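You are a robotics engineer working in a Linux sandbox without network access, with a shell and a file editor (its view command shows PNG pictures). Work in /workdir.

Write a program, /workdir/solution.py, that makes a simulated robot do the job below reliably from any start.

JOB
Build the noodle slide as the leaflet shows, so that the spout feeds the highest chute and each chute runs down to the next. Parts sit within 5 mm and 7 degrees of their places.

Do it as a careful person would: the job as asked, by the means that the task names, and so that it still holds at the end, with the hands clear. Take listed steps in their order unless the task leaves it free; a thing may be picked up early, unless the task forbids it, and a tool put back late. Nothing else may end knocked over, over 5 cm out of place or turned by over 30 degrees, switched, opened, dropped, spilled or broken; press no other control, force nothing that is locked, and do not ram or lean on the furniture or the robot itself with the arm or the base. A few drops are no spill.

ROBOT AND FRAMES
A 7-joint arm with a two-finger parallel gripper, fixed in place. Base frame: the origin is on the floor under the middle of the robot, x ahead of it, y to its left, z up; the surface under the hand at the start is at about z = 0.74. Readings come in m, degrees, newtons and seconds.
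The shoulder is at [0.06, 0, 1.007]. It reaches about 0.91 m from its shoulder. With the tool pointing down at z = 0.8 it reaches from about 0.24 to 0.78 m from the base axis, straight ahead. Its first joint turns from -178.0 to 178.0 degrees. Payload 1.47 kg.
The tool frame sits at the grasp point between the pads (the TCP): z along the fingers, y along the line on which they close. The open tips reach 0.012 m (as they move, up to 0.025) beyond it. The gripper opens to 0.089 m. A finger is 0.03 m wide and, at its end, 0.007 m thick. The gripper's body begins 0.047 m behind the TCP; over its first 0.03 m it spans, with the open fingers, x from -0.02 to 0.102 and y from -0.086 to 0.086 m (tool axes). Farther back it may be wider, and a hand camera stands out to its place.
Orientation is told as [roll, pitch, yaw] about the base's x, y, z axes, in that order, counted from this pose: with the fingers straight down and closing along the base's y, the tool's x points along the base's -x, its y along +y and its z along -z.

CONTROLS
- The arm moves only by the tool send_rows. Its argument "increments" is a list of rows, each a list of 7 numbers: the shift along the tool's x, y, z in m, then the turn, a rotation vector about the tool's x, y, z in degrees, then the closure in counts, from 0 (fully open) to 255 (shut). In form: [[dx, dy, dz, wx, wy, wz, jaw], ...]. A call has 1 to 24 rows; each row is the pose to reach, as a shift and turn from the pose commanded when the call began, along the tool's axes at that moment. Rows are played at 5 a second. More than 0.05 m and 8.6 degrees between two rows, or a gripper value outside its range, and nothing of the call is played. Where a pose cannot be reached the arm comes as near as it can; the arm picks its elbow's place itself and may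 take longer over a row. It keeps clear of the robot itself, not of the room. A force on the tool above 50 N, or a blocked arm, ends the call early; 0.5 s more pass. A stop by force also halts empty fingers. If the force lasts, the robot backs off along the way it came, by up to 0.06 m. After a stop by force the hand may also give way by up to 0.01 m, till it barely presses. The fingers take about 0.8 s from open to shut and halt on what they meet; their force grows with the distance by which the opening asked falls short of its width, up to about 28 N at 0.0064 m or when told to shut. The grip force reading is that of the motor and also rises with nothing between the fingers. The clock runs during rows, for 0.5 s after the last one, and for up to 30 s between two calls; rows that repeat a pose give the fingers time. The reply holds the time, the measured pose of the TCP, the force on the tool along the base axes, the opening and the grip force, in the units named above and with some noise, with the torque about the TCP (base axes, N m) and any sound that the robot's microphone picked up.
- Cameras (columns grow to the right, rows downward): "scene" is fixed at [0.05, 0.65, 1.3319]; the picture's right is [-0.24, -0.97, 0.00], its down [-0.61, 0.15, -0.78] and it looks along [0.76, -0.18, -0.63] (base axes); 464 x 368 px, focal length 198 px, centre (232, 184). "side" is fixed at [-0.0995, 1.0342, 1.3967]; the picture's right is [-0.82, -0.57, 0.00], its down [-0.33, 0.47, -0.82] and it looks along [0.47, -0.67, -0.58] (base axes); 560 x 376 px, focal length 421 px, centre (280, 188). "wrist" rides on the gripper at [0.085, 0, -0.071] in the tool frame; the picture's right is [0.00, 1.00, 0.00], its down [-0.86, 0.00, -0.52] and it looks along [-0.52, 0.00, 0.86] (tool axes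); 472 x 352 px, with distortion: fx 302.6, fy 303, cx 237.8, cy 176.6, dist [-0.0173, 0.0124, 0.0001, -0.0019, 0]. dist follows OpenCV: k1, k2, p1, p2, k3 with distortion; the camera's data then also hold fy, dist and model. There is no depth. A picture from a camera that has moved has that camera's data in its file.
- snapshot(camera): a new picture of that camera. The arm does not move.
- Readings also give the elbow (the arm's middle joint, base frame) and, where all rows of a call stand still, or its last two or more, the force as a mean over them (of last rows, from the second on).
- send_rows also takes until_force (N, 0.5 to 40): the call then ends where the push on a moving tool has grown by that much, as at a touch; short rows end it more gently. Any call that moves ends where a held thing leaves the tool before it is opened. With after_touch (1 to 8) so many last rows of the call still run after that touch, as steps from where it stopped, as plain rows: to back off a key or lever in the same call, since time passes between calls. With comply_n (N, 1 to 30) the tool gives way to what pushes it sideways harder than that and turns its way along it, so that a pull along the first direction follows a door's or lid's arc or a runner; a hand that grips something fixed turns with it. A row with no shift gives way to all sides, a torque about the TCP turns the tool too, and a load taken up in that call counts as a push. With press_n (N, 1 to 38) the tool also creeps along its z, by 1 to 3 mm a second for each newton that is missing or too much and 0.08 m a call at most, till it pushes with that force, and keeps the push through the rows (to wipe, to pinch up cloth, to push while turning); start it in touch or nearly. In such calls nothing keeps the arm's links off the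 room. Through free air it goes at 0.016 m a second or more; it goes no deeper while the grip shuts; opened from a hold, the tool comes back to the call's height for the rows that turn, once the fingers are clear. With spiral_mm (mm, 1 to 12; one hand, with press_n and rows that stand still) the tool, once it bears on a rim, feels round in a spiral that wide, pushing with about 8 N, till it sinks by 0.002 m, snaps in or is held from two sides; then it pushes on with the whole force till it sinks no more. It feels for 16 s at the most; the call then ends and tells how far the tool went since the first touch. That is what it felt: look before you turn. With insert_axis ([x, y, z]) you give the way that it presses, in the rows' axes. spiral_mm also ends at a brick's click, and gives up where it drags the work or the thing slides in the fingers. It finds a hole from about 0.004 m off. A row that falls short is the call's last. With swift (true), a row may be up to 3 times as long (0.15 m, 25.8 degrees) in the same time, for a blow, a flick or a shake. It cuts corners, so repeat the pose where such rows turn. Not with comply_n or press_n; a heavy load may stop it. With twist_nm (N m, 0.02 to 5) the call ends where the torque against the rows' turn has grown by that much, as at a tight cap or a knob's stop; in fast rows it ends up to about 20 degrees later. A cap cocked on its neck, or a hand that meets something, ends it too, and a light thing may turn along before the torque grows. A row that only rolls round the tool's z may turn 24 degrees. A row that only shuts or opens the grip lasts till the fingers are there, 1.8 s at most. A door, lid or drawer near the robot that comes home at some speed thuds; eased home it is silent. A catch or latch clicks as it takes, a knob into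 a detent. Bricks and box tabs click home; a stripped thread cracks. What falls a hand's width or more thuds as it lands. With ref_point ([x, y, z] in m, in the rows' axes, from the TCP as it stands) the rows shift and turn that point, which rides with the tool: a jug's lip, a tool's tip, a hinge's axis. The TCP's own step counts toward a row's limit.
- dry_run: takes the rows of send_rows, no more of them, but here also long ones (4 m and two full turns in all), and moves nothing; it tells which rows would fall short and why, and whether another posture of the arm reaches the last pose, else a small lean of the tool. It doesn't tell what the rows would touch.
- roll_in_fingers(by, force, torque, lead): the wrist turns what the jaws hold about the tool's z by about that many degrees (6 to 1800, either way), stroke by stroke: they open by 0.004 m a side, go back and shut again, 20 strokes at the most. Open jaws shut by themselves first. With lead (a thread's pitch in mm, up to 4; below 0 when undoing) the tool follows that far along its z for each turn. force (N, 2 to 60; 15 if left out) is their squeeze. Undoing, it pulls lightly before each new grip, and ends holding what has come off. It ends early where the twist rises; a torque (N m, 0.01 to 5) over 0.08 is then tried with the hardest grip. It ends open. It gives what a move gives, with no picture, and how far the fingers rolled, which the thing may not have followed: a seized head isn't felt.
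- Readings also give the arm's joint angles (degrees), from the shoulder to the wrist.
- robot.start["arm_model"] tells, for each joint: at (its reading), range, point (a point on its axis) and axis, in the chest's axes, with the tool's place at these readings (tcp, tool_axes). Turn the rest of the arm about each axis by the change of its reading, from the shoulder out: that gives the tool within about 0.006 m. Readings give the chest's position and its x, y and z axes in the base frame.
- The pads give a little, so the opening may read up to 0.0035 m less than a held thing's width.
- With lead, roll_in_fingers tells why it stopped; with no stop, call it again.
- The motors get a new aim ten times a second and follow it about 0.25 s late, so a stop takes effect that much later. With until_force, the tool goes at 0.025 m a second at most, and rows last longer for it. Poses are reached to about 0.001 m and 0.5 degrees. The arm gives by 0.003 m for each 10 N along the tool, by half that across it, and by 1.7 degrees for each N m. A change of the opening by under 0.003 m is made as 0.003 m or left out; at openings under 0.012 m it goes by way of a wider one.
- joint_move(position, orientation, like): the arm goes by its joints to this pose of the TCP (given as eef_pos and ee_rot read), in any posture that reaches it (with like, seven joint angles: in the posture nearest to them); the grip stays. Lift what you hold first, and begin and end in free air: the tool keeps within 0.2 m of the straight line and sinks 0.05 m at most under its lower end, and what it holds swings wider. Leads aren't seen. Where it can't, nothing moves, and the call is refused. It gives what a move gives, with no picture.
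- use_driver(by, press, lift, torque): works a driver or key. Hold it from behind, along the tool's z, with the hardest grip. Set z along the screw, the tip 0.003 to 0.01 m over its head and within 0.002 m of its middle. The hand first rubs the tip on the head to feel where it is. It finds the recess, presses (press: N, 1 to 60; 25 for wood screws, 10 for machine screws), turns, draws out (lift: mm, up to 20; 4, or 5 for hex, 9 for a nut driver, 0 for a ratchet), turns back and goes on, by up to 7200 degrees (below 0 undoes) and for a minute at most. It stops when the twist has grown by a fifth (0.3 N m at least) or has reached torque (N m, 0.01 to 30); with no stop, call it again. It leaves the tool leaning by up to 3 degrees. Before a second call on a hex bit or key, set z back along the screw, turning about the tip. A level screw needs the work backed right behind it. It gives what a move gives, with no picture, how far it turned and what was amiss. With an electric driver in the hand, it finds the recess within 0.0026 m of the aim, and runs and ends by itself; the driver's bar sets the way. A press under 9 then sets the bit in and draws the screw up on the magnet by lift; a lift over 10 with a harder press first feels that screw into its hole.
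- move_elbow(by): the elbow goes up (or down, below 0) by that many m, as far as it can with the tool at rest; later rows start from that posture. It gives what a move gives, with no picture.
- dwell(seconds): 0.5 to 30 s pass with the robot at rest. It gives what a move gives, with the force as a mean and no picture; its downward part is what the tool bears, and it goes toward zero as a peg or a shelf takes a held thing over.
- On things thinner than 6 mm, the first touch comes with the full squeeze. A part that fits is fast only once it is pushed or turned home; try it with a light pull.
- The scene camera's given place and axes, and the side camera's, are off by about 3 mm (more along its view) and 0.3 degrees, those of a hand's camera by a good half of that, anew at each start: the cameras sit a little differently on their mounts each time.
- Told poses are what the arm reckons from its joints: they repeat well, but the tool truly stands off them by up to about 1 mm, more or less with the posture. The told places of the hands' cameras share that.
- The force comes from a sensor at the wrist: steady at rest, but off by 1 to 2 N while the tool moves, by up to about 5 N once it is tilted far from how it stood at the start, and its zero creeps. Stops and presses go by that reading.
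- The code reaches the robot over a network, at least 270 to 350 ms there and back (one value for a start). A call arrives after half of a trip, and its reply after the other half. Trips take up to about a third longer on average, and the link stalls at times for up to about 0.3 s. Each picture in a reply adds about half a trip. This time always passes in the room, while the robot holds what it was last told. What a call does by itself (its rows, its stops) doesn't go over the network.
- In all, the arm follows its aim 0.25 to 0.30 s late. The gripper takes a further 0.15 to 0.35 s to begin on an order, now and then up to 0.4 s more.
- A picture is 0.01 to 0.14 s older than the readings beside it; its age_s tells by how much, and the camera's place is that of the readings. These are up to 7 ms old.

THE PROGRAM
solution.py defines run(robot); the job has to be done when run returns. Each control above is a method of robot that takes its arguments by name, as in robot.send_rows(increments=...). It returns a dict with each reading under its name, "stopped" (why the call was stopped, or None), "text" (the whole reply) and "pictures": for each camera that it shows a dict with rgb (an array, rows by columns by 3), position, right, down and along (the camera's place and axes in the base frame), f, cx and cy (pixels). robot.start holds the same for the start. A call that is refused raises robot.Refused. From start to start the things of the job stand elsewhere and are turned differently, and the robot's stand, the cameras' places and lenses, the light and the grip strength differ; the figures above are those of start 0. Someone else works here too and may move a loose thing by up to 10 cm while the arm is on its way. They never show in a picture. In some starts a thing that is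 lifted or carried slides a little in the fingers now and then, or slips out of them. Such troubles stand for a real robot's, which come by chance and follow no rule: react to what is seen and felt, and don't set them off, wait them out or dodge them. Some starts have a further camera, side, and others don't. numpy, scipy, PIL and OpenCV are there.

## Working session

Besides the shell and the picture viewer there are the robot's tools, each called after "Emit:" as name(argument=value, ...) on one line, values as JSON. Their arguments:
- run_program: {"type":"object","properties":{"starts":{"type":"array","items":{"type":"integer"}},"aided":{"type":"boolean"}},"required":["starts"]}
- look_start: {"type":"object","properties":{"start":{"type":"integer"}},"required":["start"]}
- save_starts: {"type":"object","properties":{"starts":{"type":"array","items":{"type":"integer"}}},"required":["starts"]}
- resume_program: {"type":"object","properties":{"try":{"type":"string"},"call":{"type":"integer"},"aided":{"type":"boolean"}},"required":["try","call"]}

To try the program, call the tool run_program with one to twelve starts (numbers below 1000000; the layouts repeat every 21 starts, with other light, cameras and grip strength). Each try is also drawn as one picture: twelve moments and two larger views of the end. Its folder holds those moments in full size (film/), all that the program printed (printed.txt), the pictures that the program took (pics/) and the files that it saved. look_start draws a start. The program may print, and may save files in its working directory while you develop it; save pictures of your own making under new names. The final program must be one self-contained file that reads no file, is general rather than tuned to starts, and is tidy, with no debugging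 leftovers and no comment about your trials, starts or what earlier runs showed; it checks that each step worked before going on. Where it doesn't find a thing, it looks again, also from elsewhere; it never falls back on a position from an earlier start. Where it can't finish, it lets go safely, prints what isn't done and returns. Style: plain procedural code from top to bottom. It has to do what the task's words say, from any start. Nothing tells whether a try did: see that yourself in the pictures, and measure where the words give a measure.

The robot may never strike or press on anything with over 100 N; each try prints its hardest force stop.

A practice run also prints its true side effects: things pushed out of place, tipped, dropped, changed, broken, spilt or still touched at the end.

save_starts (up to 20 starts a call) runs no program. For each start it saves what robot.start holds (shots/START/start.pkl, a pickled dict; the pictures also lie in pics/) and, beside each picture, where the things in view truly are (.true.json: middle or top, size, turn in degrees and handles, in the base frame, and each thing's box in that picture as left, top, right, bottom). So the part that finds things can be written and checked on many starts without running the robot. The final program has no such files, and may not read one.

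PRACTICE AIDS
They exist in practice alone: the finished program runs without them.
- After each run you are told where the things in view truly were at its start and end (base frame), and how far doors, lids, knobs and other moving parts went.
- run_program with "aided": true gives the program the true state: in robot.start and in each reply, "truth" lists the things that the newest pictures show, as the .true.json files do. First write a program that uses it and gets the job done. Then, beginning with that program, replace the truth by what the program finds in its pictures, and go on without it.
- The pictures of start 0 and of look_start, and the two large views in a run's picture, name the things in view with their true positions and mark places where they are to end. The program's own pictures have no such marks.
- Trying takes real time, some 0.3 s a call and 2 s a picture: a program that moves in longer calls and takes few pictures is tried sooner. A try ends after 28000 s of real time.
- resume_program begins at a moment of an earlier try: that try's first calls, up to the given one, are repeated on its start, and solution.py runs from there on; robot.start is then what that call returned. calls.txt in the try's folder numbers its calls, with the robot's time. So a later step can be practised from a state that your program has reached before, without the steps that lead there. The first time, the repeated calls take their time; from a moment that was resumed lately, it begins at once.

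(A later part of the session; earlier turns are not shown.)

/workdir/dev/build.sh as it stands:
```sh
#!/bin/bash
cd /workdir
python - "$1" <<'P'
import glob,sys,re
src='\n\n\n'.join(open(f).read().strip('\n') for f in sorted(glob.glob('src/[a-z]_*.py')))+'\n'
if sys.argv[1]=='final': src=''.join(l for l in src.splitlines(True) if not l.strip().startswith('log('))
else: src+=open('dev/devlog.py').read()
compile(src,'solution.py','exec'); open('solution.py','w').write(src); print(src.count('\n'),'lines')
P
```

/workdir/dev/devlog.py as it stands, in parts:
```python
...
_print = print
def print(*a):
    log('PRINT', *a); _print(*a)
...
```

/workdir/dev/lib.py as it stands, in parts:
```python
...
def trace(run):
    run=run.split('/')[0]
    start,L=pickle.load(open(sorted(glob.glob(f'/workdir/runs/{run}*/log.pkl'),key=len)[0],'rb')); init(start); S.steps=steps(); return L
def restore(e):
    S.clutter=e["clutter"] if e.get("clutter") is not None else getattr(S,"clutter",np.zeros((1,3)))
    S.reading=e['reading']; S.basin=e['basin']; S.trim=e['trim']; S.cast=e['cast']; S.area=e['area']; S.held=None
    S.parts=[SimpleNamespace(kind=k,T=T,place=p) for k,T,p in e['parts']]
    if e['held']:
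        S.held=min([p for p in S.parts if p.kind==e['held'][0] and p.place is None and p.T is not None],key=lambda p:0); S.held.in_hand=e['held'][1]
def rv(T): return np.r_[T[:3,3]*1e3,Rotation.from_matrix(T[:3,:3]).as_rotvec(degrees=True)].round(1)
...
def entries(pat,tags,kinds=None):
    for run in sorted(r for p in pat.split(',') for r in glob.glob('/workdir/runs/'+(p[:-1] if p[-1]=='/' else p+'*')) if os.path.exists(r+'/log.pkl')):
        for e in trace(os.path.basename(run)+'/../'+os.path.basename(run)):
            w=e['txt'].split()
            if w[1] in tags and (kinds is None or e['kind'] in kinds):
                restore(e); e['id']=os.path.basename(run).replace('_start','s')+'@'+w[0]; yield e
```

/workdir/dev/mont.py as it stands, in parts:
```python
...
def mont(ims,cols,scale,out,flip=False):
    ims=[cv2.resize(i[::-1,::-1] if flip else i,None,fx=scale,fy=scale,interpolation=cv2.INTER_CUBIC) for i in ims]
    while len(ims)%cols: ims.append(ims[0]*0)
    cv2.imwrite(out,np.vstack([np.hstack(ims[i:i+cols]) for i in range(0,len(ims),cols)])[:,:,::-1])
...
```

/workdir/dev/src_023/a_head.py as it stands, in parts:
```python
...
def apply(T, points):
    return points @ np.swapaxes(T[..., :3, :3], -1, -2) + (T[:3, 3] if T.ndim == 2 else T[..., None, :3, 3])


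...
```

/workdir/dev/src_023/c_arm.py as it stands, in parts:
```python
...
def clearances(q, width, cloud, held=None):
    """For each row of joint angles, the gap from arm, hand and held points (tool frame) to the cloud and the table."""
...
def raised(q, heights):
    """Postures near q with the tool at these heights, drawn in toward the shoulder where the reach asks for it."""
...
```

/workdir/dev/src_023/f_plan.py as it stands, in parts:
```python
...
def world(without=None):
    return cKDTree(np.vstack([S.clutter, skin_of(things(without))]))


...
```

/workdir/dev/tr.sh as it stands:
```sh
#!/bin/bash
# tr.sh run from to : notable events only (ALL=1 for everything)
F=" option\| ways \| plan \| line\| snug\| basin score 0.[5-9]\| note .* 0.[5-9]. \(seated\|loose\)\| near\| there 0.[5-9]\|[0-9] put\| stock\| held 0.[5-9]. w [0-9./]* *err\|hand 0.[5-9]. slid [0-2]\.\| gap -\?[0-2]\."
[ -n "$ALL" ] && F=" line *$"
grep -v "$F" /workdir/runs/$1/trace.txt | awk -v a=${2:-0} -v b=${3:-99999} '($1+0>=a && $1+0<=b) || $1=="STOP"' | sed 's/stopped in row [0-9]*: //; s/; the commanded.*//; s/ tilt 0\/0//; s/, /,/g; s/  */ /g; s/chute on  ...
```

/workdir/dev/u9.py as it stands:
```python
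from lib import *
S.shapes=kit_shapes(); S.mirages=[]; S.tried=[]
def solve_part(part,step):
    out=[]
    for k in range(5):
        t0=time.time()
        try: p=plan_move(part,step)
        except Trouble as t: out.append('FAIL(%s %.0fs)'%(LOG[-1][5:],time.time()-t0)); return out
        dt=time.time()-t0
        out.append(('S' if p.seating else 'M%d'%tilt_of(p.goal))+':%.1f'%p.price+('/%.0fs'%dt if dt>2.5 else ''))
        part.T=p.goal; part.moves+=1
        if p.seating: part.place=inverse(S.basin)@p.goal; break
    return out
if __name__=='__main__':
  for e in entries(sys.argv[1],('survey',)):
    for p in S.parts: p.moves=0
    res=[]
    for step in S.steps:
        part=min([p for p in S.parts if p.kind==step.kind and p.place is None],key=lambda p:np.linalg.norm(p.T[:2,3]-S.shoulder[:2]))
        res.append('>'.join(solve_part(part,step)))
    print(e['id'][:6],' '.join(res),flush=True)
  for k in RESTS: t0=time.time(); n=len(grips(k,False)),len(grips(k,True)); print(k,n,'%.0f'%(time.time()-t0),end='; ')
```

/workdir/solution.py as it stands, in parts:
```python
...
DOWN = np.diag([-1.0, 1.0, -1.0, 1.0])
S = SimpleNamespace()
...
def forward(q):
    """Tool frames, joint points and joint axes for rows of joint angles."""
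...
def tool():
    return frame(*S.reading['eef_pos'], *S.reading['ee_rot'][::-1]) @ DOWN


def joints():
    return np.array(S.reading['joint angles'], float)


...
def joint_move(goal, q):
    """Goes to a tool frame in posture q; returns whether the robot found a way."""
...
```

Emit:
run_program(starts=[39,40], aided=false)

```text
start 39: the program ran to its end; ended at 631 s after 348 calls; force stops 0; side effects: none; picture: runs/024_start39/film.png
truly, at the start (base frame, m): short post middle [0.349, 0.458, 0.772], turned -36.0 degrees; bamboo chute middle [0.395, 0.688, 0.766], turned 88.0 degrees; medium post middle [0.568, 0.223, 0.794], turned -121.0 degrees; bamboo chute middle [0.461, 0.701, 0.766], turned -92.0 degrees; tall post middle [0.667, 0.105, 0.815], turned -169.0 degrees; bamboo chute middle [0.547, 0.702, 0.766], turned -76.0 degrees; noodle strainer middle [0.313, 0.642, 0.764], turned -25.0 degrees; water pump middle [0.387, 0.181, 0.767], turned 112.0 degrees; riser pipe middle [0.286, 0.337, 0.823], turned -174.0 degrees; spout head middle [0.404, 0.095, 0.756], turned 157.0 degrees; plate hoop middle [0.434, -0.015, 0.776], turned -180.0 degrees; slide basin middle [0.495, 0.425, 0.755], turned -90.0 degrees; plate hoop middle [0.382, -0.015, 0.776], turned -180.0 degrees; plate hoop middle [0.486, -0.015, 0.776], turned -180.0 degrees; plate hoop middle [0.33, -0.015, 0.776], turned -180.0 degrees; plate hoop middle [0.538, -0.015, 0.776], turned -180.0 degrees
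truly, at the end (base frame, m): short post middle [0.427, 0.395, 0.785], turned 0.0 degrees; bamboo chute middle [0.427, 0.395, 0.829], turned 90.0 degrees; medium post middle [0.505, 0.345, 0.806], turned -91.0 degrees; bamboo chute middle [0.506, 0.345, 0.872], turned -180.0 degrees; tall post middle [0.56, 0.425, 0.828], turned -180.0 degrees; bamboo chute middle [0.56, 0.426, 0.915], turned -90.0 degrees; noodle strainer middle [0.436, 0.486, 0.771], turned -22.0 degrees; water pump middle [0.56, 0.526, 0.774], turned 0.0 degrees; riser pipe middle [0.56, 0.526, 0.87], turned 180.0 degrees; spout head middle [0.559, 0.508, 0.955], turned -90.0 degrees; slide basin middle [0.495, 0.425, 0.755], turned -90.0 degrees; leaflet middle [0.758, 0.421, 0.873], turned -99.0 degrees
the noodle slide is built

start 40: the program ran to its end; ended at 1744 s after 724 calls; force stops 0; side effects: none; picture: runs/024_start40/film.png
truly, at the start (base frame, m): short post middle [0.42, 0.071, 0.772], turned 133.0 degrees; bamboo chute middle [0.431, 0.601, 0.766], turned 77.0 degrees; medium post middle [0.548, 0.113, 0.794], turned 20.0 degrees; bamboo chute middle [0.568, 0.646, 0.766], turned 96.0 degrees; tall post middle [0.642, 0.173, 0.815], turned -160.0 degrees; bamboo chute middle [0.671, 0.619, 0.766], turned 121.0 degrees; noodle strainer middle [0.424, 0.37, 0.764], turned 177.0 degrees; water pump middle [0.405, 0.175, 0.767], turned -92.0 degrees; riser pipe middle [0.559, 0.199, 0.823], turned 98.0 degrees; spout head middle [0.418, 0.272, 0.756], turned 120.0 degrees; slide basin middle [0.595, 0.375, 0.755], turned -90.0 degrees
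truly, at the end (base frame, m): short post middle [0.527, 0.345, 0.785], turned -180.0 degrees; bamboo chute middle [0.527, 0.345, 0.829], turned 90.0 degrees; medium post middle [0.605, 0.295, 0.806], turned 90.0 degrees; bamboo chute middle [0.607, 0.295, 0.872], turned -180.0 degrees; tall post middle [0.66, 0.375, 0.828], turned 91.0 degrees; bamboo chute middle [0.745, 0.674, 0.766], turned 124.0 degrees; noodle strainer middle [0.536, 0.436, 0.771], turned 176.0 degrees; water pump middle [0.659, 0.476, 0.774], turned 0.0 degrees; riser pipe middle [0.559, 0.199, 0.823], turned 98.0 degrees; spout head middle [0.418, 0.272, 0.756], turned 120.0 degrees; slide basin middle [0.595, 0.375, 0.755], turned -90.0 degrees; plate hoop middle [0.586, -0.065, 0.776], turned -180.0 degrees; plate hoop middle [0.534, -0.065, 0.776], turned -180.0 degrees; plate hoop middle [0.638, -0.065, 0.776], turned -180.0 degrees; plate hoop middle [0.482, -0.065, 0.776], turned -180.0 degrees; plate hoop middle [0.69, -0.065, 0.776], turned -180.0 degrees
no way to put down the chute
the chute is not where it was
no way to take the chute
no way to take the chute
no way to take the chute
no way to take the chute
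no chute in sight
no chute in sight
no chute in sight
no chute in sight
no chute in sight
not done: chute on the tall post, riser, spout
```

View /workdir/runs/024_start40/film.png

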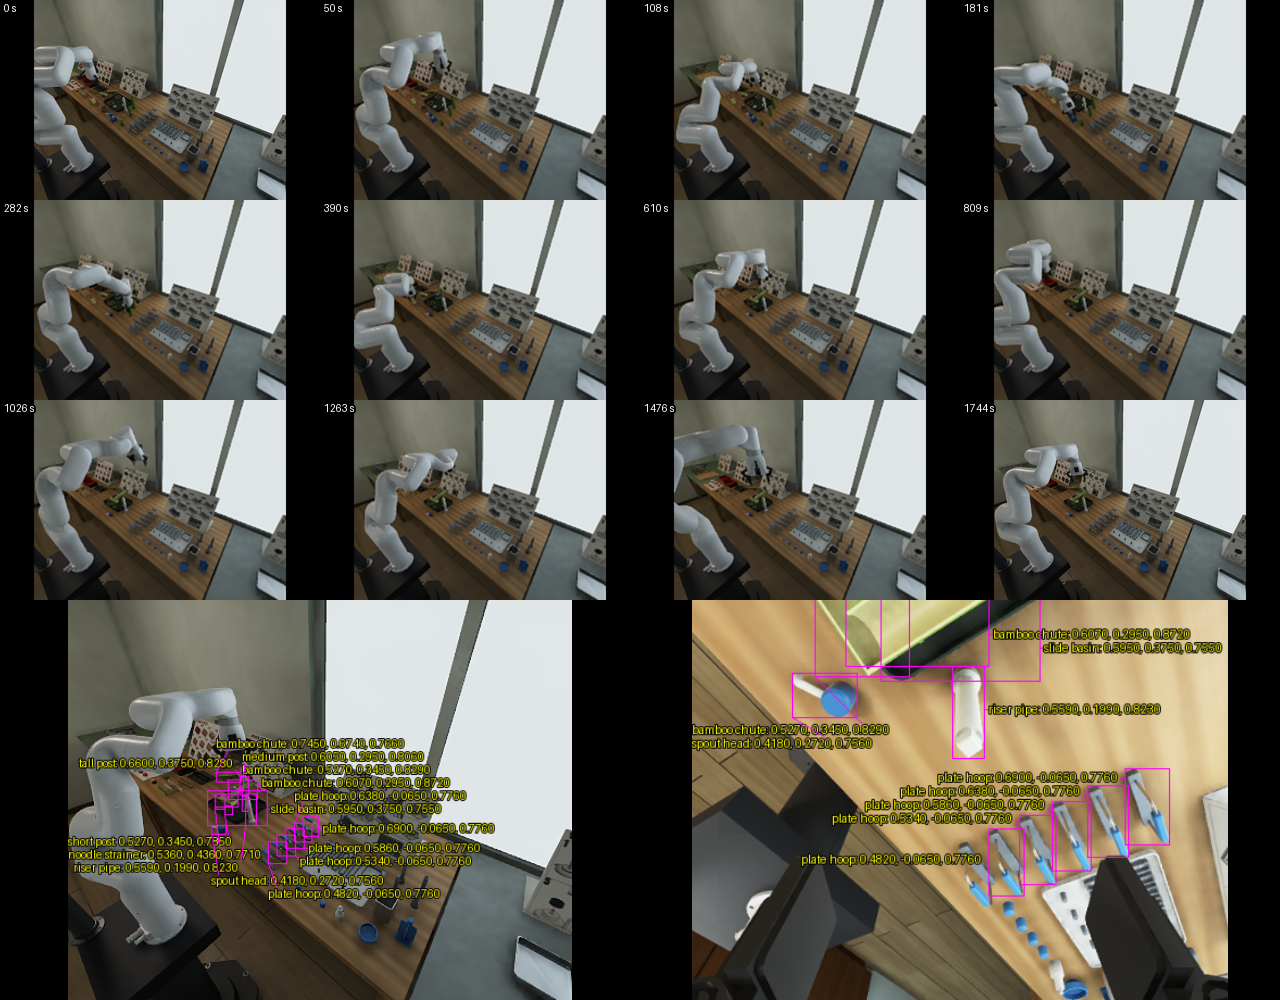

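```bash
cd /workdir; ls runs/024_start40 runs | head -120 | paste -sd' '; cat runs/024_start40/printed.txt; grep -n -i "refus\|stopp" runs/024_start40/calls.txt | cut -c1-200 | head -30
```

```text
runs: 003_start12 004_start5 005_start5 006_start5 007_start5 008_start8 009_start8 010_start15 010_start17 011_start15 011_start17 012_start0 012_start1 012_start2 012_start3 012_start4 012_start5 012_start6 012_start7 012_start8 012_start9 013_start10 013_start11 013_start12 013_start13 013_start14 013_start16 013_start18 013_start19 013_start20 014_start10 015_start10 016_start10 017_start0 017_start1 017_start17 017_start2 017_start8 017_start9 018_start10 019_start22 019_start24 019_start25 019_start27 019_start33 019_start36 020_start21 020_start23 020_start26 020_start28 020_start29 020_start30 020_start31 020_start32 020_start34 020_start35 020_start37 020_start38 021_start23 021_start26 021_start27 021_start29 021_start34 021_start35 022_start42 022_start43 022_start44 022_start45 022_start46 022_start47 022_start48 022_start49 022_start50 022_start51 022_start52 022_start53 023_start54 023_start55 023_start56 023_start57 023_start58 023_start59 024_start39 024_start40  runs/024_start40: calls.txt film film.png pics printed.txt solution.py
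no way to put down the chute
the chute is not where it was
no way to take the chute
no way to take the chute
no way to take the chute
no way to take the chute
no chute in sight
no chute in sight
no chute in sight
no chute in sight
no chute in sight
not done: chute on the tall post, riser, spout
```

```bash
cd /workdir; dev/build.sh dev; sed -n 1,6p runs/024_start40/calls.txt | cut -c1-200; wc -l runs/024_start40/calls.txt; sed -n '215,300p' runs/024_start40/calls.txt | grep -v "dwell\|snapshot" | cut -c1-130
```

```text
1654 lines
1 2.5 s joint_move
2 3.9 s dwell
3 4.3 s snapshot
4 6.3 s joint_move
5 7.7 s dwell
6 8.2 s snapshot
724 runs/024_start40/calls.txt
215 404.1 s send_rows
216 406.9 s send_rows
219 411.8 s send_rows
220 414.6 s send_rows
223 423.3 s joint_move
224 424.5 s joint_move
225 426.6 s send_rows
228 431.1 s send_rows
231 436.1 s send_rows
234 440.7 s send_rows
237 444.6 s send_rows
238 447.1 s joint_move
239 450.4 s joint_move
240 451.8 s joint_move
243 457.7 s joint_move
244 459.6 s joint_move
245 461.6 s joint_move
248 466.9 s send_rows
249 469.2 s send_rows
250 471.1 s send_rows
251 473.6 s send_rows
254 477.5 s send_rows
255 479.0 s joint_move
256 481.3 s joint_move
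257 483.4 s send_rows
260 489.0 s joint_move
263 496.4 s joint_move
266 502.4 s joint_move
269 508.1 s joint_move
272 518.8 s send_rows
273 522.4 s joint_move
274 523.8 s joint_move
277 528.1 s send_rows
280 533.1 s send_rows
283 537.6 s send_rows
286 541.6 s send_rows
287 544.0 s joint_move
288 546.3 s joint_move
289 547.8 s joint_move
292 553.1 s send_rows
293 555.9 s send_rows
296 561.0 s send_rows
297 563.6 s send_rows
300 570.1 s send_rows
```

Emit:
run_program(starts=[40], aided=true)

```text
start 40: the program ran to its end; ended at 1125 s after 567 calls; force stops 0; side effects: none; picture: runs/025_start40/film.png
truly, at the start (base frame, m): short post middle [0.42, 0.071, 0.772], turned 133.0 degrees; bamboo chute middle [0.431, 0.601, 0.766], turned 77.0 degrees; medium post middle [0.548, 0.113, 0.794], turned 20.0 degrees; bamboo chute middle [0.568, 0.646, 0.766], turned 96.0 degrees; tall post middle [0.642, 0.173, 0.815], turned -160.0 degrees; bamboo chute middle [0.671, 0.619, 0.766], turned 121.0 degrees; noodle strainer middle [0.424, 0.37, 0.764], turned 177.0 degrees; water pump middle [0.405, 0.175, 0.767], turned -92.0 degrees; riser pipe middle [0.559, 0.199, 0.823], turned 98.0 degrees; spout head middle [0.418, 0.272, 0.756], turned 120.0 degrees; slide basin middle [0.595, 0.375, 0.755], turned -90.0 degrees
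truly, at the end (base frame, m): short post middle [0.529, 0.344, 0.785], turned -179.0 degrees; bamboo chute middle [0.529, 0.343, 0.829], turned 91.0 degrees; medium post middle [0.607, 0.295, 0.806], turned 91.0 degrees; bamboo chute middle [0.608, 0.295, 0.872], turned -179.0 degrees; tall post middle [0.661, 0.376, 0.828], turned 91.0 degrees; bamboo chute middle [0.661, 0.377, 0.915], turned -89.0 degrees; noodle strainer middle [0.538, 0.434, 0.771], turned 177.0 degrees; water pump middle [0.659, 0.477, 0.774], turned 1.0 degrees; riser pipe middle [0.659, 0.477, 0.87], turned 179.0 degrees; spout head middle [0.66, 0.459, 0.955], turned -89.0 degrees; slide basin middle [0.596, 0.375, 0.755], turned -89.0 degrees; plate hoop middle [0.482, -0.065, 0.776], turned -180.0 degrees; plate hoop middle [0.534, -0.065, 0.776], turned -180.0 degrees; plate hoop middle [0.43, -0.065, 0.776], turned -180.0 degrees; plate hoop middle [0.586, -0.065, 0.776], turned -180.0 degrees
no way to put down the chute
the part slipped out of the fingers
the fingers missed the chute
the chute is not where it was
no way to put down the spout
the noodle slide is built
cpu 215
```

```bash
cd /workdir; dev/tr.sh 025_start40 250 1200; grep -n "no route\|refused" runs/025_start40/trace.txt | cut -c1-200
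```

```text
 259 gap 10.1 |263 press 0.0: -1.0 [-0.7 -0.5]|276 == medium post seat 0.0 grip 0.0|325 == tall post seat 0.4 grip 0.2|375 basin score 0.47 558 [-0.2 0.1 0.5] 0.1|375 == short post seat 0.4 grip 0.2|427 == medium post seat 4.9 grip 3.1|479 == tall post move 17.0 grip 6.8|511 refused [ 42. 4. -3. 111. -30. 99. -140.] [ 49.3 63.1 -10.7 33.7 -11.3 41.9|514 refused [ 42. 3. -3. 109. -31. 102. -141.] [ 50.8 54.3 -11.3 45.8 -12.3 38.|514 refused [ 42. 3. -3. 109. -31. 102. -141.] [ 50.8 54.3 -11.3 45.8 -12.3 38.|514 PRINT no way to put down the chute|533 PRINT the part slipped out of the fingers|602 == tall post move 29.6 grip 4.5|634 width 8.5/19.9|636 PRINT the fingers missed the chute|697 == tall post move 19.6 grip 4.0|719 PRINT the chute is not where it was|779 == tall post move 20.4 grip 4.0|834 == tall post seat 0.7 grip 0.2|886 == riser seat 9.2 grip 6.6|934 basin score 0.00 0 [0. 0. 0.] 0.0|948 == spout seat 4.9 grip 3.1|977 refused [ 27. 38. 6. 65. 21. 59. 125.] [ 50.5 5.8 -1.2 106.7 -25.4 84.4 -52|982 refused [ 29. 48. 5. 45. 19. 67. 129.] [41.1 26.8 0.6 70. -2. 82. 36.9]|985 refused [ 30. 51. 5. 36. 18. 73. 131.] [41.1 27.7 0.7 64.8 -2. 86.3 36.8]|985 PRINT no way to put down the spout|1035 == spout seat 4.3 grip 3.1|1075 basin score 0.00 0 [0. 0. 0.] 0.0|1089 basin score 0.00 0 [0. 0. 0.] 0.0|1124 PRINT the noodle slide is built|1124 end
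212: 511 refused [  42.    4.   -3.  111.  -30.   99. -140.] [ 49.3  63.1 -10.7  33.7 -11.3  41.9 110.2]
213: 514 refused [  42.    3.   -3.  109.  -31.  102. -141.] [ 50.8  54.3 -11.3  45.8 -12.3  38.7 110.9]
214: 514 refused [  42.    3.   -3.  109.  -31.  102. -141.] [ 50.8  54.3 -11.3  45.8 -12.3  38.7 110.9]
375: 977 refused [ 27.  38.   6.  65.  21.  59. 125.] [ 50.5   5.8  -1.2 106.7 -25.4  84.4 -52.6]
376: 982 refused [ 29.  48.   5.  45.  19.  67. 129.] [41.1 26.8  0.6 70.  -2.  82.  36.9]
377: 985 refused [ 30.  51.   5.  36.  18.  73. 131.] [41.1 27.7  0.7 64.8 -2.  86.3 36.8]
```

```bash
cd /workdir; awk '($2>470 && $2<540) || ($2>965 && $2<1000)' runs/025_start40/calls.txt | paste -sd'|'; grep -h "refused" runs/02[0-3]*/trace.txt | cut -c1-130 | head -60
```

```text
248 471.0 s dwell|249 471.4 s snapshot|250 474.6 s send_rows|251 477.1 s send_rows|252 478.6 s dwell|253 479.0 s snapshot|254 484.4 s joint_move|255 487.6 s joint_move|256 489.1 s joint_move|257 490.5 s send_rows|258 491.9 s dwell|259 492.4 s snapshot|260 495.1 s send_rows|261 496.4 s dwell|262 496.8 s snapshot|263 500.0 s send_rows|264 501.4 s dwell|265 501.9 s snapshot|266 503.9 s send_rows|267 505.3 s dwell|268 505.7 s snapshot|269 508.0 s send_rows|270 510.9 s joint_move|271 514.3 s joint_move|272 520.8 s joint_move|273 523.5 s joint_move|274 525.0 s joint_move|275 526.4 s dwell|276 526.8 s snapshot|277 530.4 s send_rows|278 533.0 s send_rows|279 535.1 s send_rows|280 536.8 s joint_move|281 539.2 s joint_move|479 965.2 s send_rows|480 966.5 s dwell|481 967.0 s snapshot|482 969.3 s send_rows|483 970.6 s dwell|484 971.0 s snapshot|485 973.3 s send_rows|486 977.0 s joint_move|487 979.6 s joint_move|488 982.5 s joint_move|489 984.8 s joint_move|490 987.8 s joint_move|491 989.2 s joint_move|492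 990.6 s dwell|493 990.9 s snapshot|494 994.0 s send_rows|495 996.2 s send_rows|496 997.9 s send_rows
 752 refused [ 25.  27.   9.  77.  53.  62. -88.] [ 86.3  46.8 -14.6  57.6 -46.6  69.2  91.9]
1188 refused [ 54.   6.  -5. 149. -87.  57. 151.] [ 24.1  37.5   0.8  88.   -4.5  93.9 -37. ]
1190 refused [ 54.   2.  -5. 150. -86.  58. 147.] [ 24.1  36.1   0.9  87.1  -4.5  96.2 -37.1]
2255 refused [140.  51. -89. 148. -21. -23.  75.] [ 96.2  30.4 -45.9 100.9 -12.1  48.5  36.7]
2255 refused [119.  41. -65. 124. -13.  15.  56.] [ 96.2  30.4 -45.9 100.9 -12.1  48.5  36.7]
2255 refused [121.  38. -69. 123. -14.  18.  55.] [ 96.2  30.4 -45.9 100.9 -12.1  48.5  36.7]
 634 refused [ 52.  24.  -9. 123. -56.  63. 142.] [ 32.4  32.4  -2.8 101.4 -26.1  77.8 -50.8]
 636 refused [ 52.  22.  -9. 123. -55.  65. 141.] [ 32.4  31.1  -2.7 101.  -26.   79.4 -51.5]
1611 refused [ 51.   8.  -6. 147. -93.  54. 150.] [ 22.9  42.6   0.8  79.4  -5.4  97.6 -39.1]
1614 refused [ 51.   4.  -6. 148. -91.  55. 147.] [ 22.9  41.1   0.9  78.6  -5.5  99.8 -39.4]
 887 refused [ -21.   28.   -2.   49.   -6.   84. -160.] [-71.9  33.1   0.2  37.3  20.4 104.7 106.2]
 887 refused [-47.  27.  -1.  51.   7.  90. -26.] [-71.9  33.1   0.2  37.3  20.4 104.7 106.2]
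 892 refused [ -21.   33.   -2.   37.   -6.   91. -161.] [-72.3  31.5   0.2  36.2  20.7 107.3 106.9]
 979 refused [ -21.   29.   -2.   47.   -7.   85. -159.] [-60.   18.9  -5.   61.1  16.3  86.6 132.4]
 979 refused [-41.  32.  -3.  45.   5.  87. -12.] [-60.   18.9  -5.   61.1  16.3  86.6 132.4]
 984 refused [ -21.   35.   -2.   34.   -6.   93. -159.] [-60.4  21.4  -5.1  54.2  16.7  90.9 133.2]
```

```bash
cd /workdir; dev/build.sh dev; cat >> solution.py <<'E'

def run(robot):
    S.robot, S.reading, S.jaw, S.held = robot, robot.start, 255, None
    S.arm = {key: np.array(value, float) for key, value in robot.start['arm_model'].items()}
    S.chest = np.array(robot.start['chest position'])
    S.shoulder = S.chest + S.arm['point'][1]
    _print(S.arm['range'].tolist(), joints(), S.reading['grip_width'])
    def go(q):
        goal = forward(np.array(q, float))[0][0]
        turn = Rotation.from_matrix((goal @ DOWN)[:3, :3]).as_euler('xyz', degrees=True)
        try:
            S.reading = robot.joint_move(position=goal[:3, 3].tolist(), orientation=turn.tolist(), like=list(map(float, q)))
            _print('ok', np.round(q), joints(), goal[:3, 3].round(3)); return True
        except robot.Refused as e:
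            _print('refused', np.round(q), goal[:3, 3].round(3), e)
    a, b = joints(), np.array([29, 48, 5, 45, 19, 67, 129.])
    _print(tool()[:3, 3], [forward(a + (b - a) * s)[0][0][:3, 3].round(3).tolist() for s in np.linspace(0, 1, 6)])
    go(b); go([27, 38, 6, 65, 21, 59, 125])
    for s in (.5, 1): go(a + (b - a) * s)
E
```

```text
1654 lines
```

Emit:
resume_program(try="025_start40", call=488)

```text
start 40: the program ran to its end; ended at 980 s after 4 calls; force stops 0; side effects: slide spout is still touched; picture: runs/026_start40/film.png
truly, at the start (base frame, m): short post middle [0.42, 0.071, 0.772], turned 133.0 degrees; bamboo chute middle [0.431, 0.601, 0.766], turned 77.0 degrees; medium post middle [0.548, 0.113, 0.794], turned 20.0 degrees; bamboo chute middle [0.568, 0.646, 0.766], turned 96.0 degrees; tall post middle [0.642, 0.173, 0.815], turned -160.0 degrees; bamboo chute middle [0.671, 0.619, 0.766], turned 121.0 degrees; noodle strainer middle [0.424, 0.37, 0.764], turned 177.0 degrees; water pump middle [0.405, 0.175, 0.767], turned -92.0 degrees; riser pipe middle [0.559, 0.199, 0.823], turned 98.0 degrees; spout head middle [0.418, 0.272, 0.756], turned 120.0 degrees; slide basin middle [0.595, 0.375, 0.755], turned -90.0 degrees
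truly, at the end (base frame, m): short post middle [0.529, 0.344, 0.785], turned -179.0 degrees; bamboo chute middle [0.529, 0.343, 0.829], turned 91.0 degrees; medium post middle [0.608, 0.295, 0.806], turned 91.0 degrees; bamboo chute middle [0.608, 0.295, 0.872], turned -179.0 degrees; tall post middle [0.661, 0.376, 0.828], turned 92.0 degrees; bamboo chute middle [0.437, 0.121, 0.758], turned -104.0 degrees; noodle strainer middle [0.538, 0.434, 0.771], turned 177.0 degrees; water pump middle [0.659, 0.476, 0.774], turned 1.0 degrees; riser pipe middle [0.659, 0.476, 0.87], turned 179.0 degrees; spout head middle [0.667, 0.45, 1.01], turned -90.0 degrees; slide basin middle [0.596, 0.375, 0.755], turned -89.0 degrees; leaflet middle [0.895, 0.449, 0.873], turned -92.0 degrees
[[-175.0, 175.0], [-116.0, 118.0], [-175.0, 175.0], [-3.0, 181.0], [-175.0, 175.0], [-95.0, 178.0], [-175.0, 175.0]] [41.4 26.7  0.4 70.1 -2.2 81.9 37.2] 0.0284
[0.5213 0.3989 1.0366] [[0.521, 0.399, 1.037], [0.547, 0.419, 1.034], [0.574, 0.435, 1.032], [0.603, 0.447, 1.031], [0.633, 0.455, 1.032], [0.665, 0.457, 1.034]]
refused [ 29.  48.   5.  45.  19.  67. 129.] [0.665 0.457 1.034] it found no way there; nothing moved
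refused [ 27  38   6  65  21  59 125] [0.643 0.433 1.01 ] it found no way there; nothing moved
ok [35. 37.  3. 58.  8. 74. 83.] [35.8 37.5  1.7 57.2  8.8 74.7 83.1] [0.588 0.442 1.031]
ok [ 29.  48.   5.  45.  19.  67. 129.] [ 29.3  48.2   4.2  44.7  19.6  67.4 129. ] [0.665 0.457 1.034]
```

```bash
cd /workdir; ls runs/024_start40/pics | grep -c png; ls runs/024_start40/pics | grep wrist.png | sed -n '60,100p' | paste -sd' '; cat dev/mont.py; awk '($2>404 && $2<640)' runs/024_start40/calls.txt | grep -v dwell | sed 's/ s / /; s/joint_move/J/; s/send_rows/R/; s/snapshot/*/' | paste -sd'|'
```

```text
220
259_wrist.png 264_wrist.png 267_wrist.png 271_wrist.png 274_wrist.png 280_wrist.png 286_wrist.png 292_wrist.png 299_wrist.png 302_wrist.png 305_wrist.png 308_wrist.png 311_wrist.png 317_wrist.png 320_wrist.png 323_wrist.png 326_wrist.png 333_wrist.png 337_wrist.png 341_wrist.png 348_wrist.png 354_wrist.png 357_wrist.png 360_wrist.png 363_wrist.png 367_wrist.png 370_wrist.png 373_wrist.png 376_wrist.png 380_wrist.png 383_wrist.png 386_wrist.png 389_wrist.png 393_wrist.png 396_wrist.png 399_wrist.png 402_wrist.png 405_wrist.png 409_wrist.png 412_wrist.png 415_wrist.png
import cv2,numpy as np,pickle,sys
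def mont(ims,cols,scale,out,flip=False):
    ims=[cv2.resize(i[::-1,::-1] if flip else i,None,fx=scale,fy=scale,interpolation=cv2.INTER_CUBIC) for i in ims]
    while len(ims)%cols: ims.append(ims[0]*0)
    cv2.imwrite(out,np.vstack([np.hstack(ims[i:i+cols]) for i in range(0,len(ims),cols)])[:,:,::-1])
def load(run):
    import glob
    return pickle.load(open(glob.glob(f'/workdir/runs/{run}*/log.pkl')[0],'rb'))
215 404.1 R|216 406.9 R|218 408.7 *|219 411.8 R|220 414.6 R|222 416.4 *|223 423.3 J|224 424.5 J|225 426.6 R|227 428.5 *|228 431.1 R|230 432.9 *|231 436.1 R|233 437.9 *|234 440.7 R|236 442.5 *|237 444.6 R|238 447.1 J|239 450.4 J|240 451.8 J|242 453.6 *|243 457.7 J|244 459.6 J|245 461.6 J|247 463.4 *|248 466.9 R|249 469.2 R|250 471.1 R|251 473.6 R|253 475.3 *|254 477.5 R|255 479.0 J|256 481.3 J|257 483.4 R|259 485.2 *|260 489.0 J|262 490.8 *|263 496.4 J|265 498.2 *|266 502.4 J|268 504.2 *|269 508.1 J|271 509.9 *|272 518.8 R|273 522.4 J|274 523.8 J|276 525.6 *|277 528.1 R|279 529.9 *|280 533.1 R|282 535.0 *|283 537.6 R|285 539.3 *|286 541.6 R|287 544.0 J|288 546.3 J|289 547.8 J|291 549.7 *|292 553.1 R|293 555.9 R|295 557.8 *|296 561.0 R|297 563.6 R|299 565.5 *|300 570.1 R|301 571.8 J|302 574.8 J|303 576.4 J|305 578.2 *|306 580.4 R|307 582.0 J|308 585.4 J|309 587.3 R|311 589.1 *|312 592.6 J|314 594.6 *|315 599.4 J|317 601.2 *|318 604.7 J|320 606.6 *|321 610.3 J|323 612.2 *|324 629.3 J|326 631.0 *|327 634.8 J|329 636.6 *|330 638.3 J
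```

```bash
cd /workdir; python - <<'E'
import sys; sys.path.insert(0,'dev')
from mont import *
import glob
ims=[]
for n in (227,230,233,236,242,247,253,259,299,305,311,314):
    f=f'runs/024_start40/pics/{n:03d}_wrist.png'
    im=cv2.imread(f)[:,:,::-1].copy(); cv2.putText(im,str(n),(5,30),0,1,(255,0,0),2); ims.append(im)
mont(ims,4,.7,'v/a.png')
E
```

```text
[ WARN:0@0.007] global loadsave.cpp:275 findDecoder imread_('runs/024_start40/pics/227_wrist.png'): can't open/read file: check file path/integrity
Traceback (most recent call last):
  File "<stdin>", line 7, in <module>
TypeError: 'NoneType' object is not subscriptable
```

View /workdir/v/a.png

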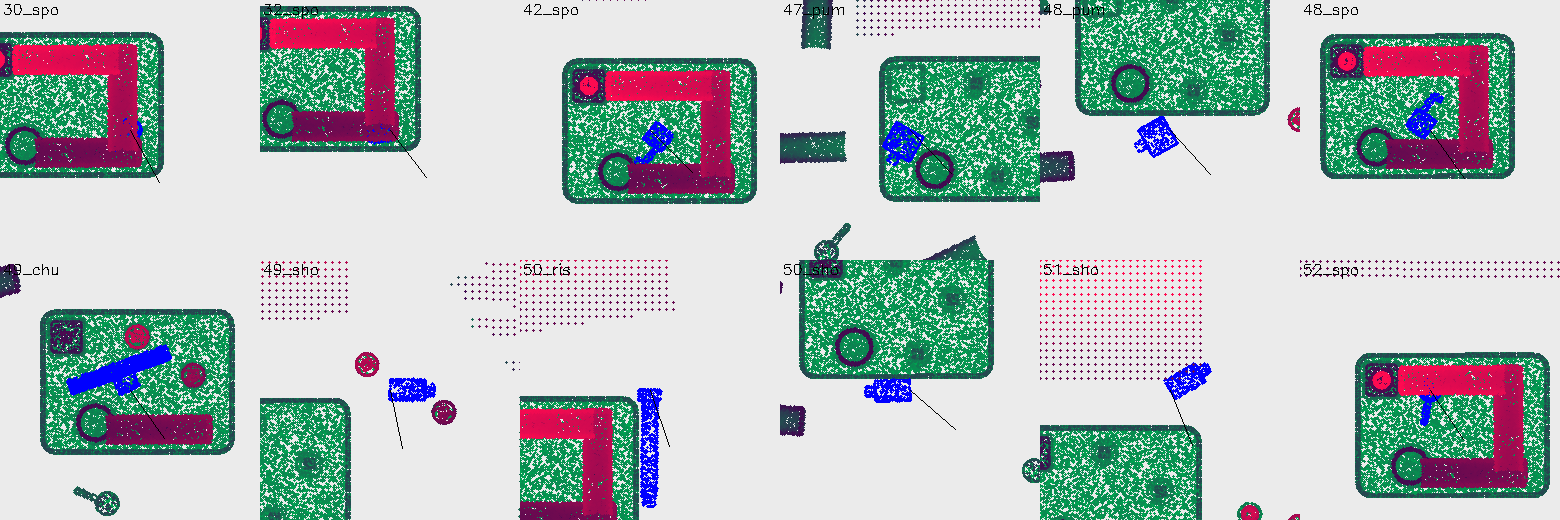

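```bash
cd /workdir; python - <<'E'
import sys; sys.path.insert(0,'dev')
from mont import *
import glob
fs=sorted(glob.glob('runs/024_start40/pics/*_wrist.png'))
sn=[l.split()[:2] for l in open('runs/024_start40/calls.txt') if 'snapshot' in l]
print(len(fs),len(sn))
fs=fs[len(fs)-len(sn):]
ims=[]
for (n,t),f in zip(sn,fs):
    if 405<float(t)<600:
        im=cv2.imread(f)[:,:,::-1].copy(); cv2.putText(im,t,(5,30),0,1,(255,0,0),2); ims.append(im)
mont(ims,6,.55,'v/a.png')
E
```

```text
218 217
```

View /workdir/v/a.png

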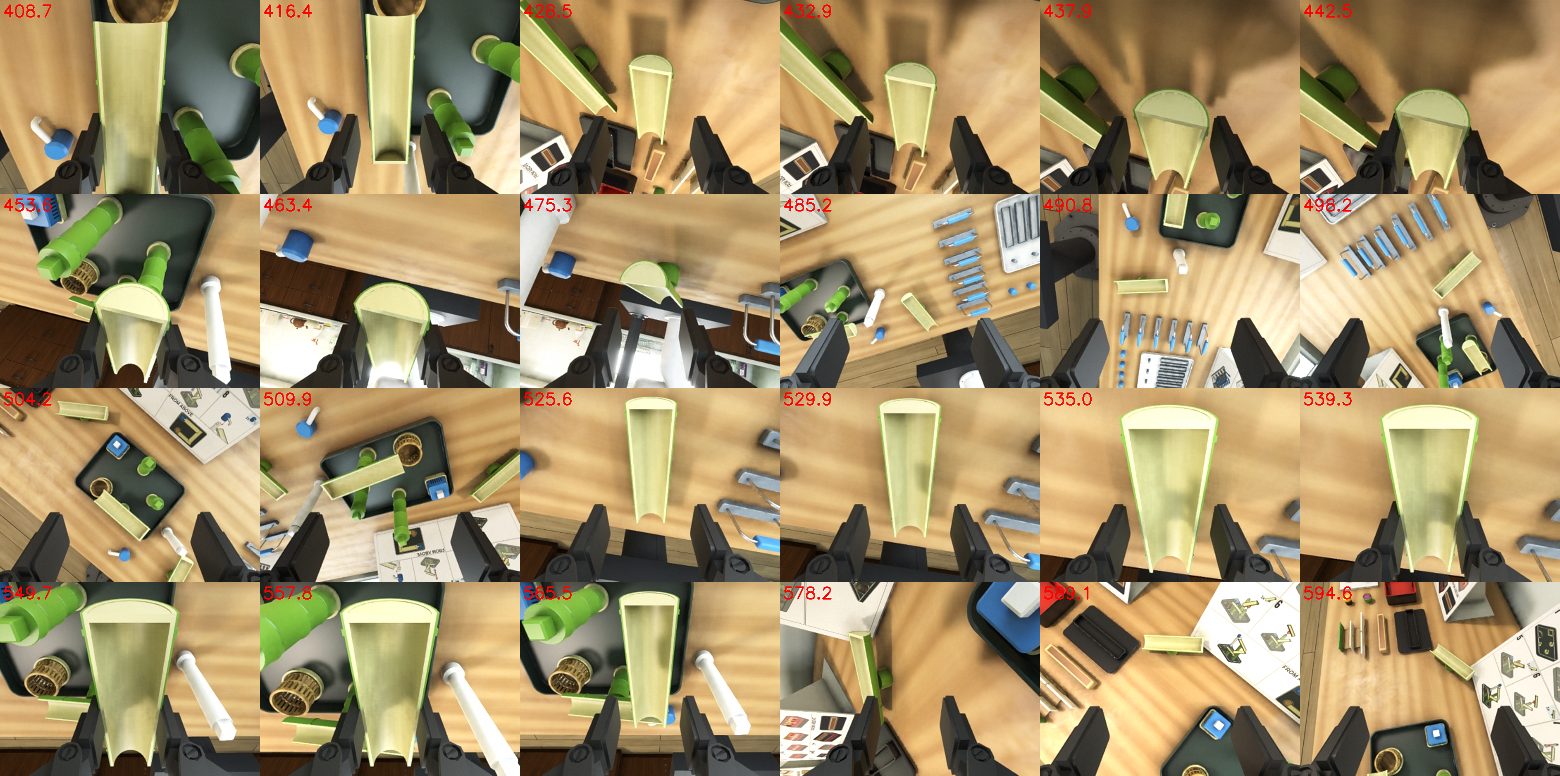

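```bash
cd /workdir/dev; cat u11.py | head -30; cat > w1.py <<'E'
from lib import *
import lib
for pat in ('023_start54/','022_start45/'):
  seen=0
  for e in entries(pat,('no',)):
    if seen>=2: break
    seen+=1
    L=trace(pat[:-1]); 
    for x in L:
        if x['clutter'] is not None: S.clutter=x['clutter']
        if x['txt']==e['txt']: break
    restore(e)
    print(e['txt'], e['held'] and e['held'][0])
    if not e['held']: continue
    kind,ih=e['held']; T=tool()@ih
    S.held=min([p for p in S.parts if p.kind==kind and p.place is None and p.T is not None],key=lambda p:np.linalg.norm(p.T[:3,3]-T[:3,3])); S.held.in_hand=ih
    held=apply(ih,S.shapes[kind].skin[::3]); cloud=world(); w=S.reading['grip_width']
    q=joints(); print(rv(tool()),'gap',list(clearances([q],w,cloud,held)),list(clearances([q],w,cloud,None)), 'clutter',cKDTree(S.clutter).query(apply(tool(),held))[0].min())
    hs=tool()[2,3]+np.array([.02,.04,.06,.09,.12,.16,.2])
    for z,a in zip(hs,raised(q,hs)):
        print(round(z,3), None if a is None else (a.round(), rv(forward(a)[0][0])[:3], np.round(list(clearances(np.linspace(q,a,7),w,cloud,held)),3)))
E
python w1.py
```

```text
from u9 import *
ims=[]
def topview(part,extra=None):
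    im=np.full((260,260,3),235,np.uint8); c=part.T[:3,3]
    P=np.vstack([S.clutter,skin_of(things(part))]); Q=apply(part.T,S.shapes[part.kind].skin)
    pts=[(p,(int(255*min(1,(p[2]-TABLE)/.2)),160-int(150*min(1,(p[2]-TABLE)/.05)),80)) for p in P if abs(p-c)[:2].max()<.2]+[(p,(0,0,255)) for p in Q]
    for p,col in sorted(pts,key=lambda a:a[0][2]): cv2.circle(im,(int(130-(p[1]-c[1])*700),int(130-(p[0]-c[0])*700)),1,col,-1)
    d=unit((S.shoulder-c)[:2]); cv2.line(im,(130,130),(int(130-d[1]*60),int(130-d[0]*60)),(0,0,0),1)
    return im
def fails():
  for f in sorted(glob.glob('/tmp/fail_*.pkl')):
    id,parts,k,step=pickle.load(open(f,'rb'))
    e=next(entries('%s_start%s/'%(id[:3],id[4:6]),('survey',)))
    S.parts=[SimpleNamespace(kind=a,T=T,place=p,moves=0) for a,T,p in parts]; yield f[10:-4],S.parts[k],step
if __name__=='__main__':
  for name,part,step in fails():
    im=topview(part); cv2.putText(im,name,(2,14),0,.5,(0,0,0),1); ims.append(im)
  mont(ims,6,1,'../v/a.png')
 669 no route [ 23.  28.   2. 105.   5.  45.  28.] [16.5 69.2 10.3 40.9 16.1 66.9 26.7] chute
[ 716.8  338.9  798.4 -155.    17.5   10. ] gap [np.float64(-0.0012696499395225434)] [np.float64(0.018081461272255968)] clutter 0.0012341762016681058
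0.818 (array([16., 68., 10., 40., 16., 69., 27.]), array([717.1, 338.5, 818.4]), array([-0.001, -0.001, -0.001, -0.001, -0.001, -0.001, -0.001]))
0.838 (array([17., 67., 10., 39., 16., 71., 28.]), array([717.1, 338.5, 838.4]), array([-0.001, -0.002, -0.001, -0.001,  0.   , -0.   ,  0.   ]))
0.858 (array([17., 67., 10., 36., 16., 74., 29.]), array([717.1, 338.5, 858.4]), array([-0.001, -0.001, -0.001, -0.   , -0.   ,  0.   ,  0.009]))
0.888 (array([15., 58., 10., 47., 16., 72., 29.]), array([703.7, 331.7, 888.4]), array([-0.001, -0.001, -0.   ,  0.   ,  0.008,  0.016,  0.018]))
0.918 (array([16., 58., 10., 43., 16., 76., 30.]), array([703.7, 331.7, 918.4]), array([-0.001, -0.001,  0.   ,  0.009,  0.014,  0.016,  0.018]))
0.958 (array([15., 51., 11., 47., 16., 78., 31.]), array([690.4, 324.8, 958.4]), array([-0.001, -0.001,  0.004,  0.015,  0.019,  0.024,  0.04 ]))
0.998 (array([16., 55., 11., 34., 16., 87., 34.]), array([690.4, 324.8, 998.4]), array([-0.001,  0.   ,  0.011,  0.013,  0.02 ,  0.04 ,  0.04 ]))
 669 no route [ 23.  28.   2. 105.   5.  45.  28.] [16.5 69.2 10.3 40.9 16.1 66.9 26.7] chute
[ 716.8  338.9  798.4 -155.    17.5   10. ] gap [np.float64(-0.0012696499395225434)] [np.float64(0.018081461272255968)] clutter 0.0012341762016681058
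0.818 (array([16., 68., 10., 40., 16., 69., 27.]), array([717.1, 338.5, 818.4]), array([-0.001, -0.001, -0.001, -0.001, -0.001, -0.001, -0.001]))
0.838 (array([17., 67., 10., 39., 16., 71., 28.]), array([717.1, 338.5, 838.4]), array([-0.001, -0.002, -0.001, -0.001,  0.   , -0.   ,  0.   ]))
0.858 (array([17., 67., 10., 36., 16., 74., 29.]), array([717.1, 338.5, 858.4]), array([-0.001, -0.001, -0.001, -0.   , -0.   ,  0.   ,  0.009]))
0.888 (array([15., 58., 10., 47., 16., 72., 29.]), array([703.7, 331.7, 888.4]), array([-0.001, -0.001, -0.   ,  0.   ,  0.008,  0.016,  0.018]))
0.918 (array([16., 58., 10., 43., 16., 76., 30.]), array([703.7, 331.7, 918.4]), array([-0.001, -0.001,  0.   ,  0.009,  0.014,  0.016,  0.018]))
0.958 (array([15., 51., 11., 47., 16., 78., 31.]), array([690.4, 324.8, 958.4]), array([-0.001, -0.001,  0.004,  0.015,  0.019,  0.024,  0.04 ]))
0.998 (array([16., 55., 11., 34., 16., 87., 34.]), array([690.4, 324.8, 998.4]), array([-0.001,  0.   ,  0.011,  0.013,  0.02 ,  0.04 ,  0.04 ]))
 565 no route [ 47.  40.   1.  61.   5.  70. -32.] [ 44.8 -31.1  -2.  156.7  10.8  54.8 -95. ] riser
[ 252.6  223.2  904.   -69.6 -156.1   -5.8] gap [np.float64(0.02530183639486571)] [np.float64(0.04)] clutter 0.1641202728069633
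0.924 (array([ 45., -33.,  -2., 154.,  10.,  59., -94.]), array([252.6, 223.2, 924. ]), array([0.025, 0.029, 0.032, 0.035, 0.038, 0.04 , 0.04 ]))
0.944 (array([ 44., -34.,  -2., 152.,  10.,  63., -94.]), array([252.6, 223.2, 944. ]), array([0.025, 0.032, 0.038, 0.04 , 0.04 , 0.04 , 0.04 ]))
0.964 (array([ 44., -36.,  -2., 149.,  10.,  66., -93.]), array([252.6, 223.2, 964. ]), array([0.025, 0.035, 0.04 , 0.04 , 0.04 , 0.04 , 0.04 ]))
0.994 (array([ 44., -37.,  -2., 145.,   9.,  72., -92.]), array([252.6, 223.2, 994. ]), array([0.025, 0.04 , 0.04 , 0.04 , 0.04 , 0.04 , 0.04 ]))
1.024 (array([ 44., -37.,  -2., 141.,   9.,  77., -91.]), array([ 252.6,  223.2, 1024. ]), array([0.025, 0.04 , 0.04 , 0.04 , 0.04 , 0.04 , 0.04 ]))
1.064 (array([ 44., -37.,  -2., 134.,   9.,  83., -90.]), array([ 252.6,  223.2, 1064. ]), array([0.025, 0.04 , 0.04 , 0.04 , 0.04 , 0.04 , 0.04 ]))
1.104 (array([ 44., -35.,  -2., 126.,   9.,  89., -90.]), array([ 252.6,  223.2, 1104. ]), array([0.025, 0.04 , 0.04 , 0.04 , 0.04 , 0.04 , 0.04 ]))
```

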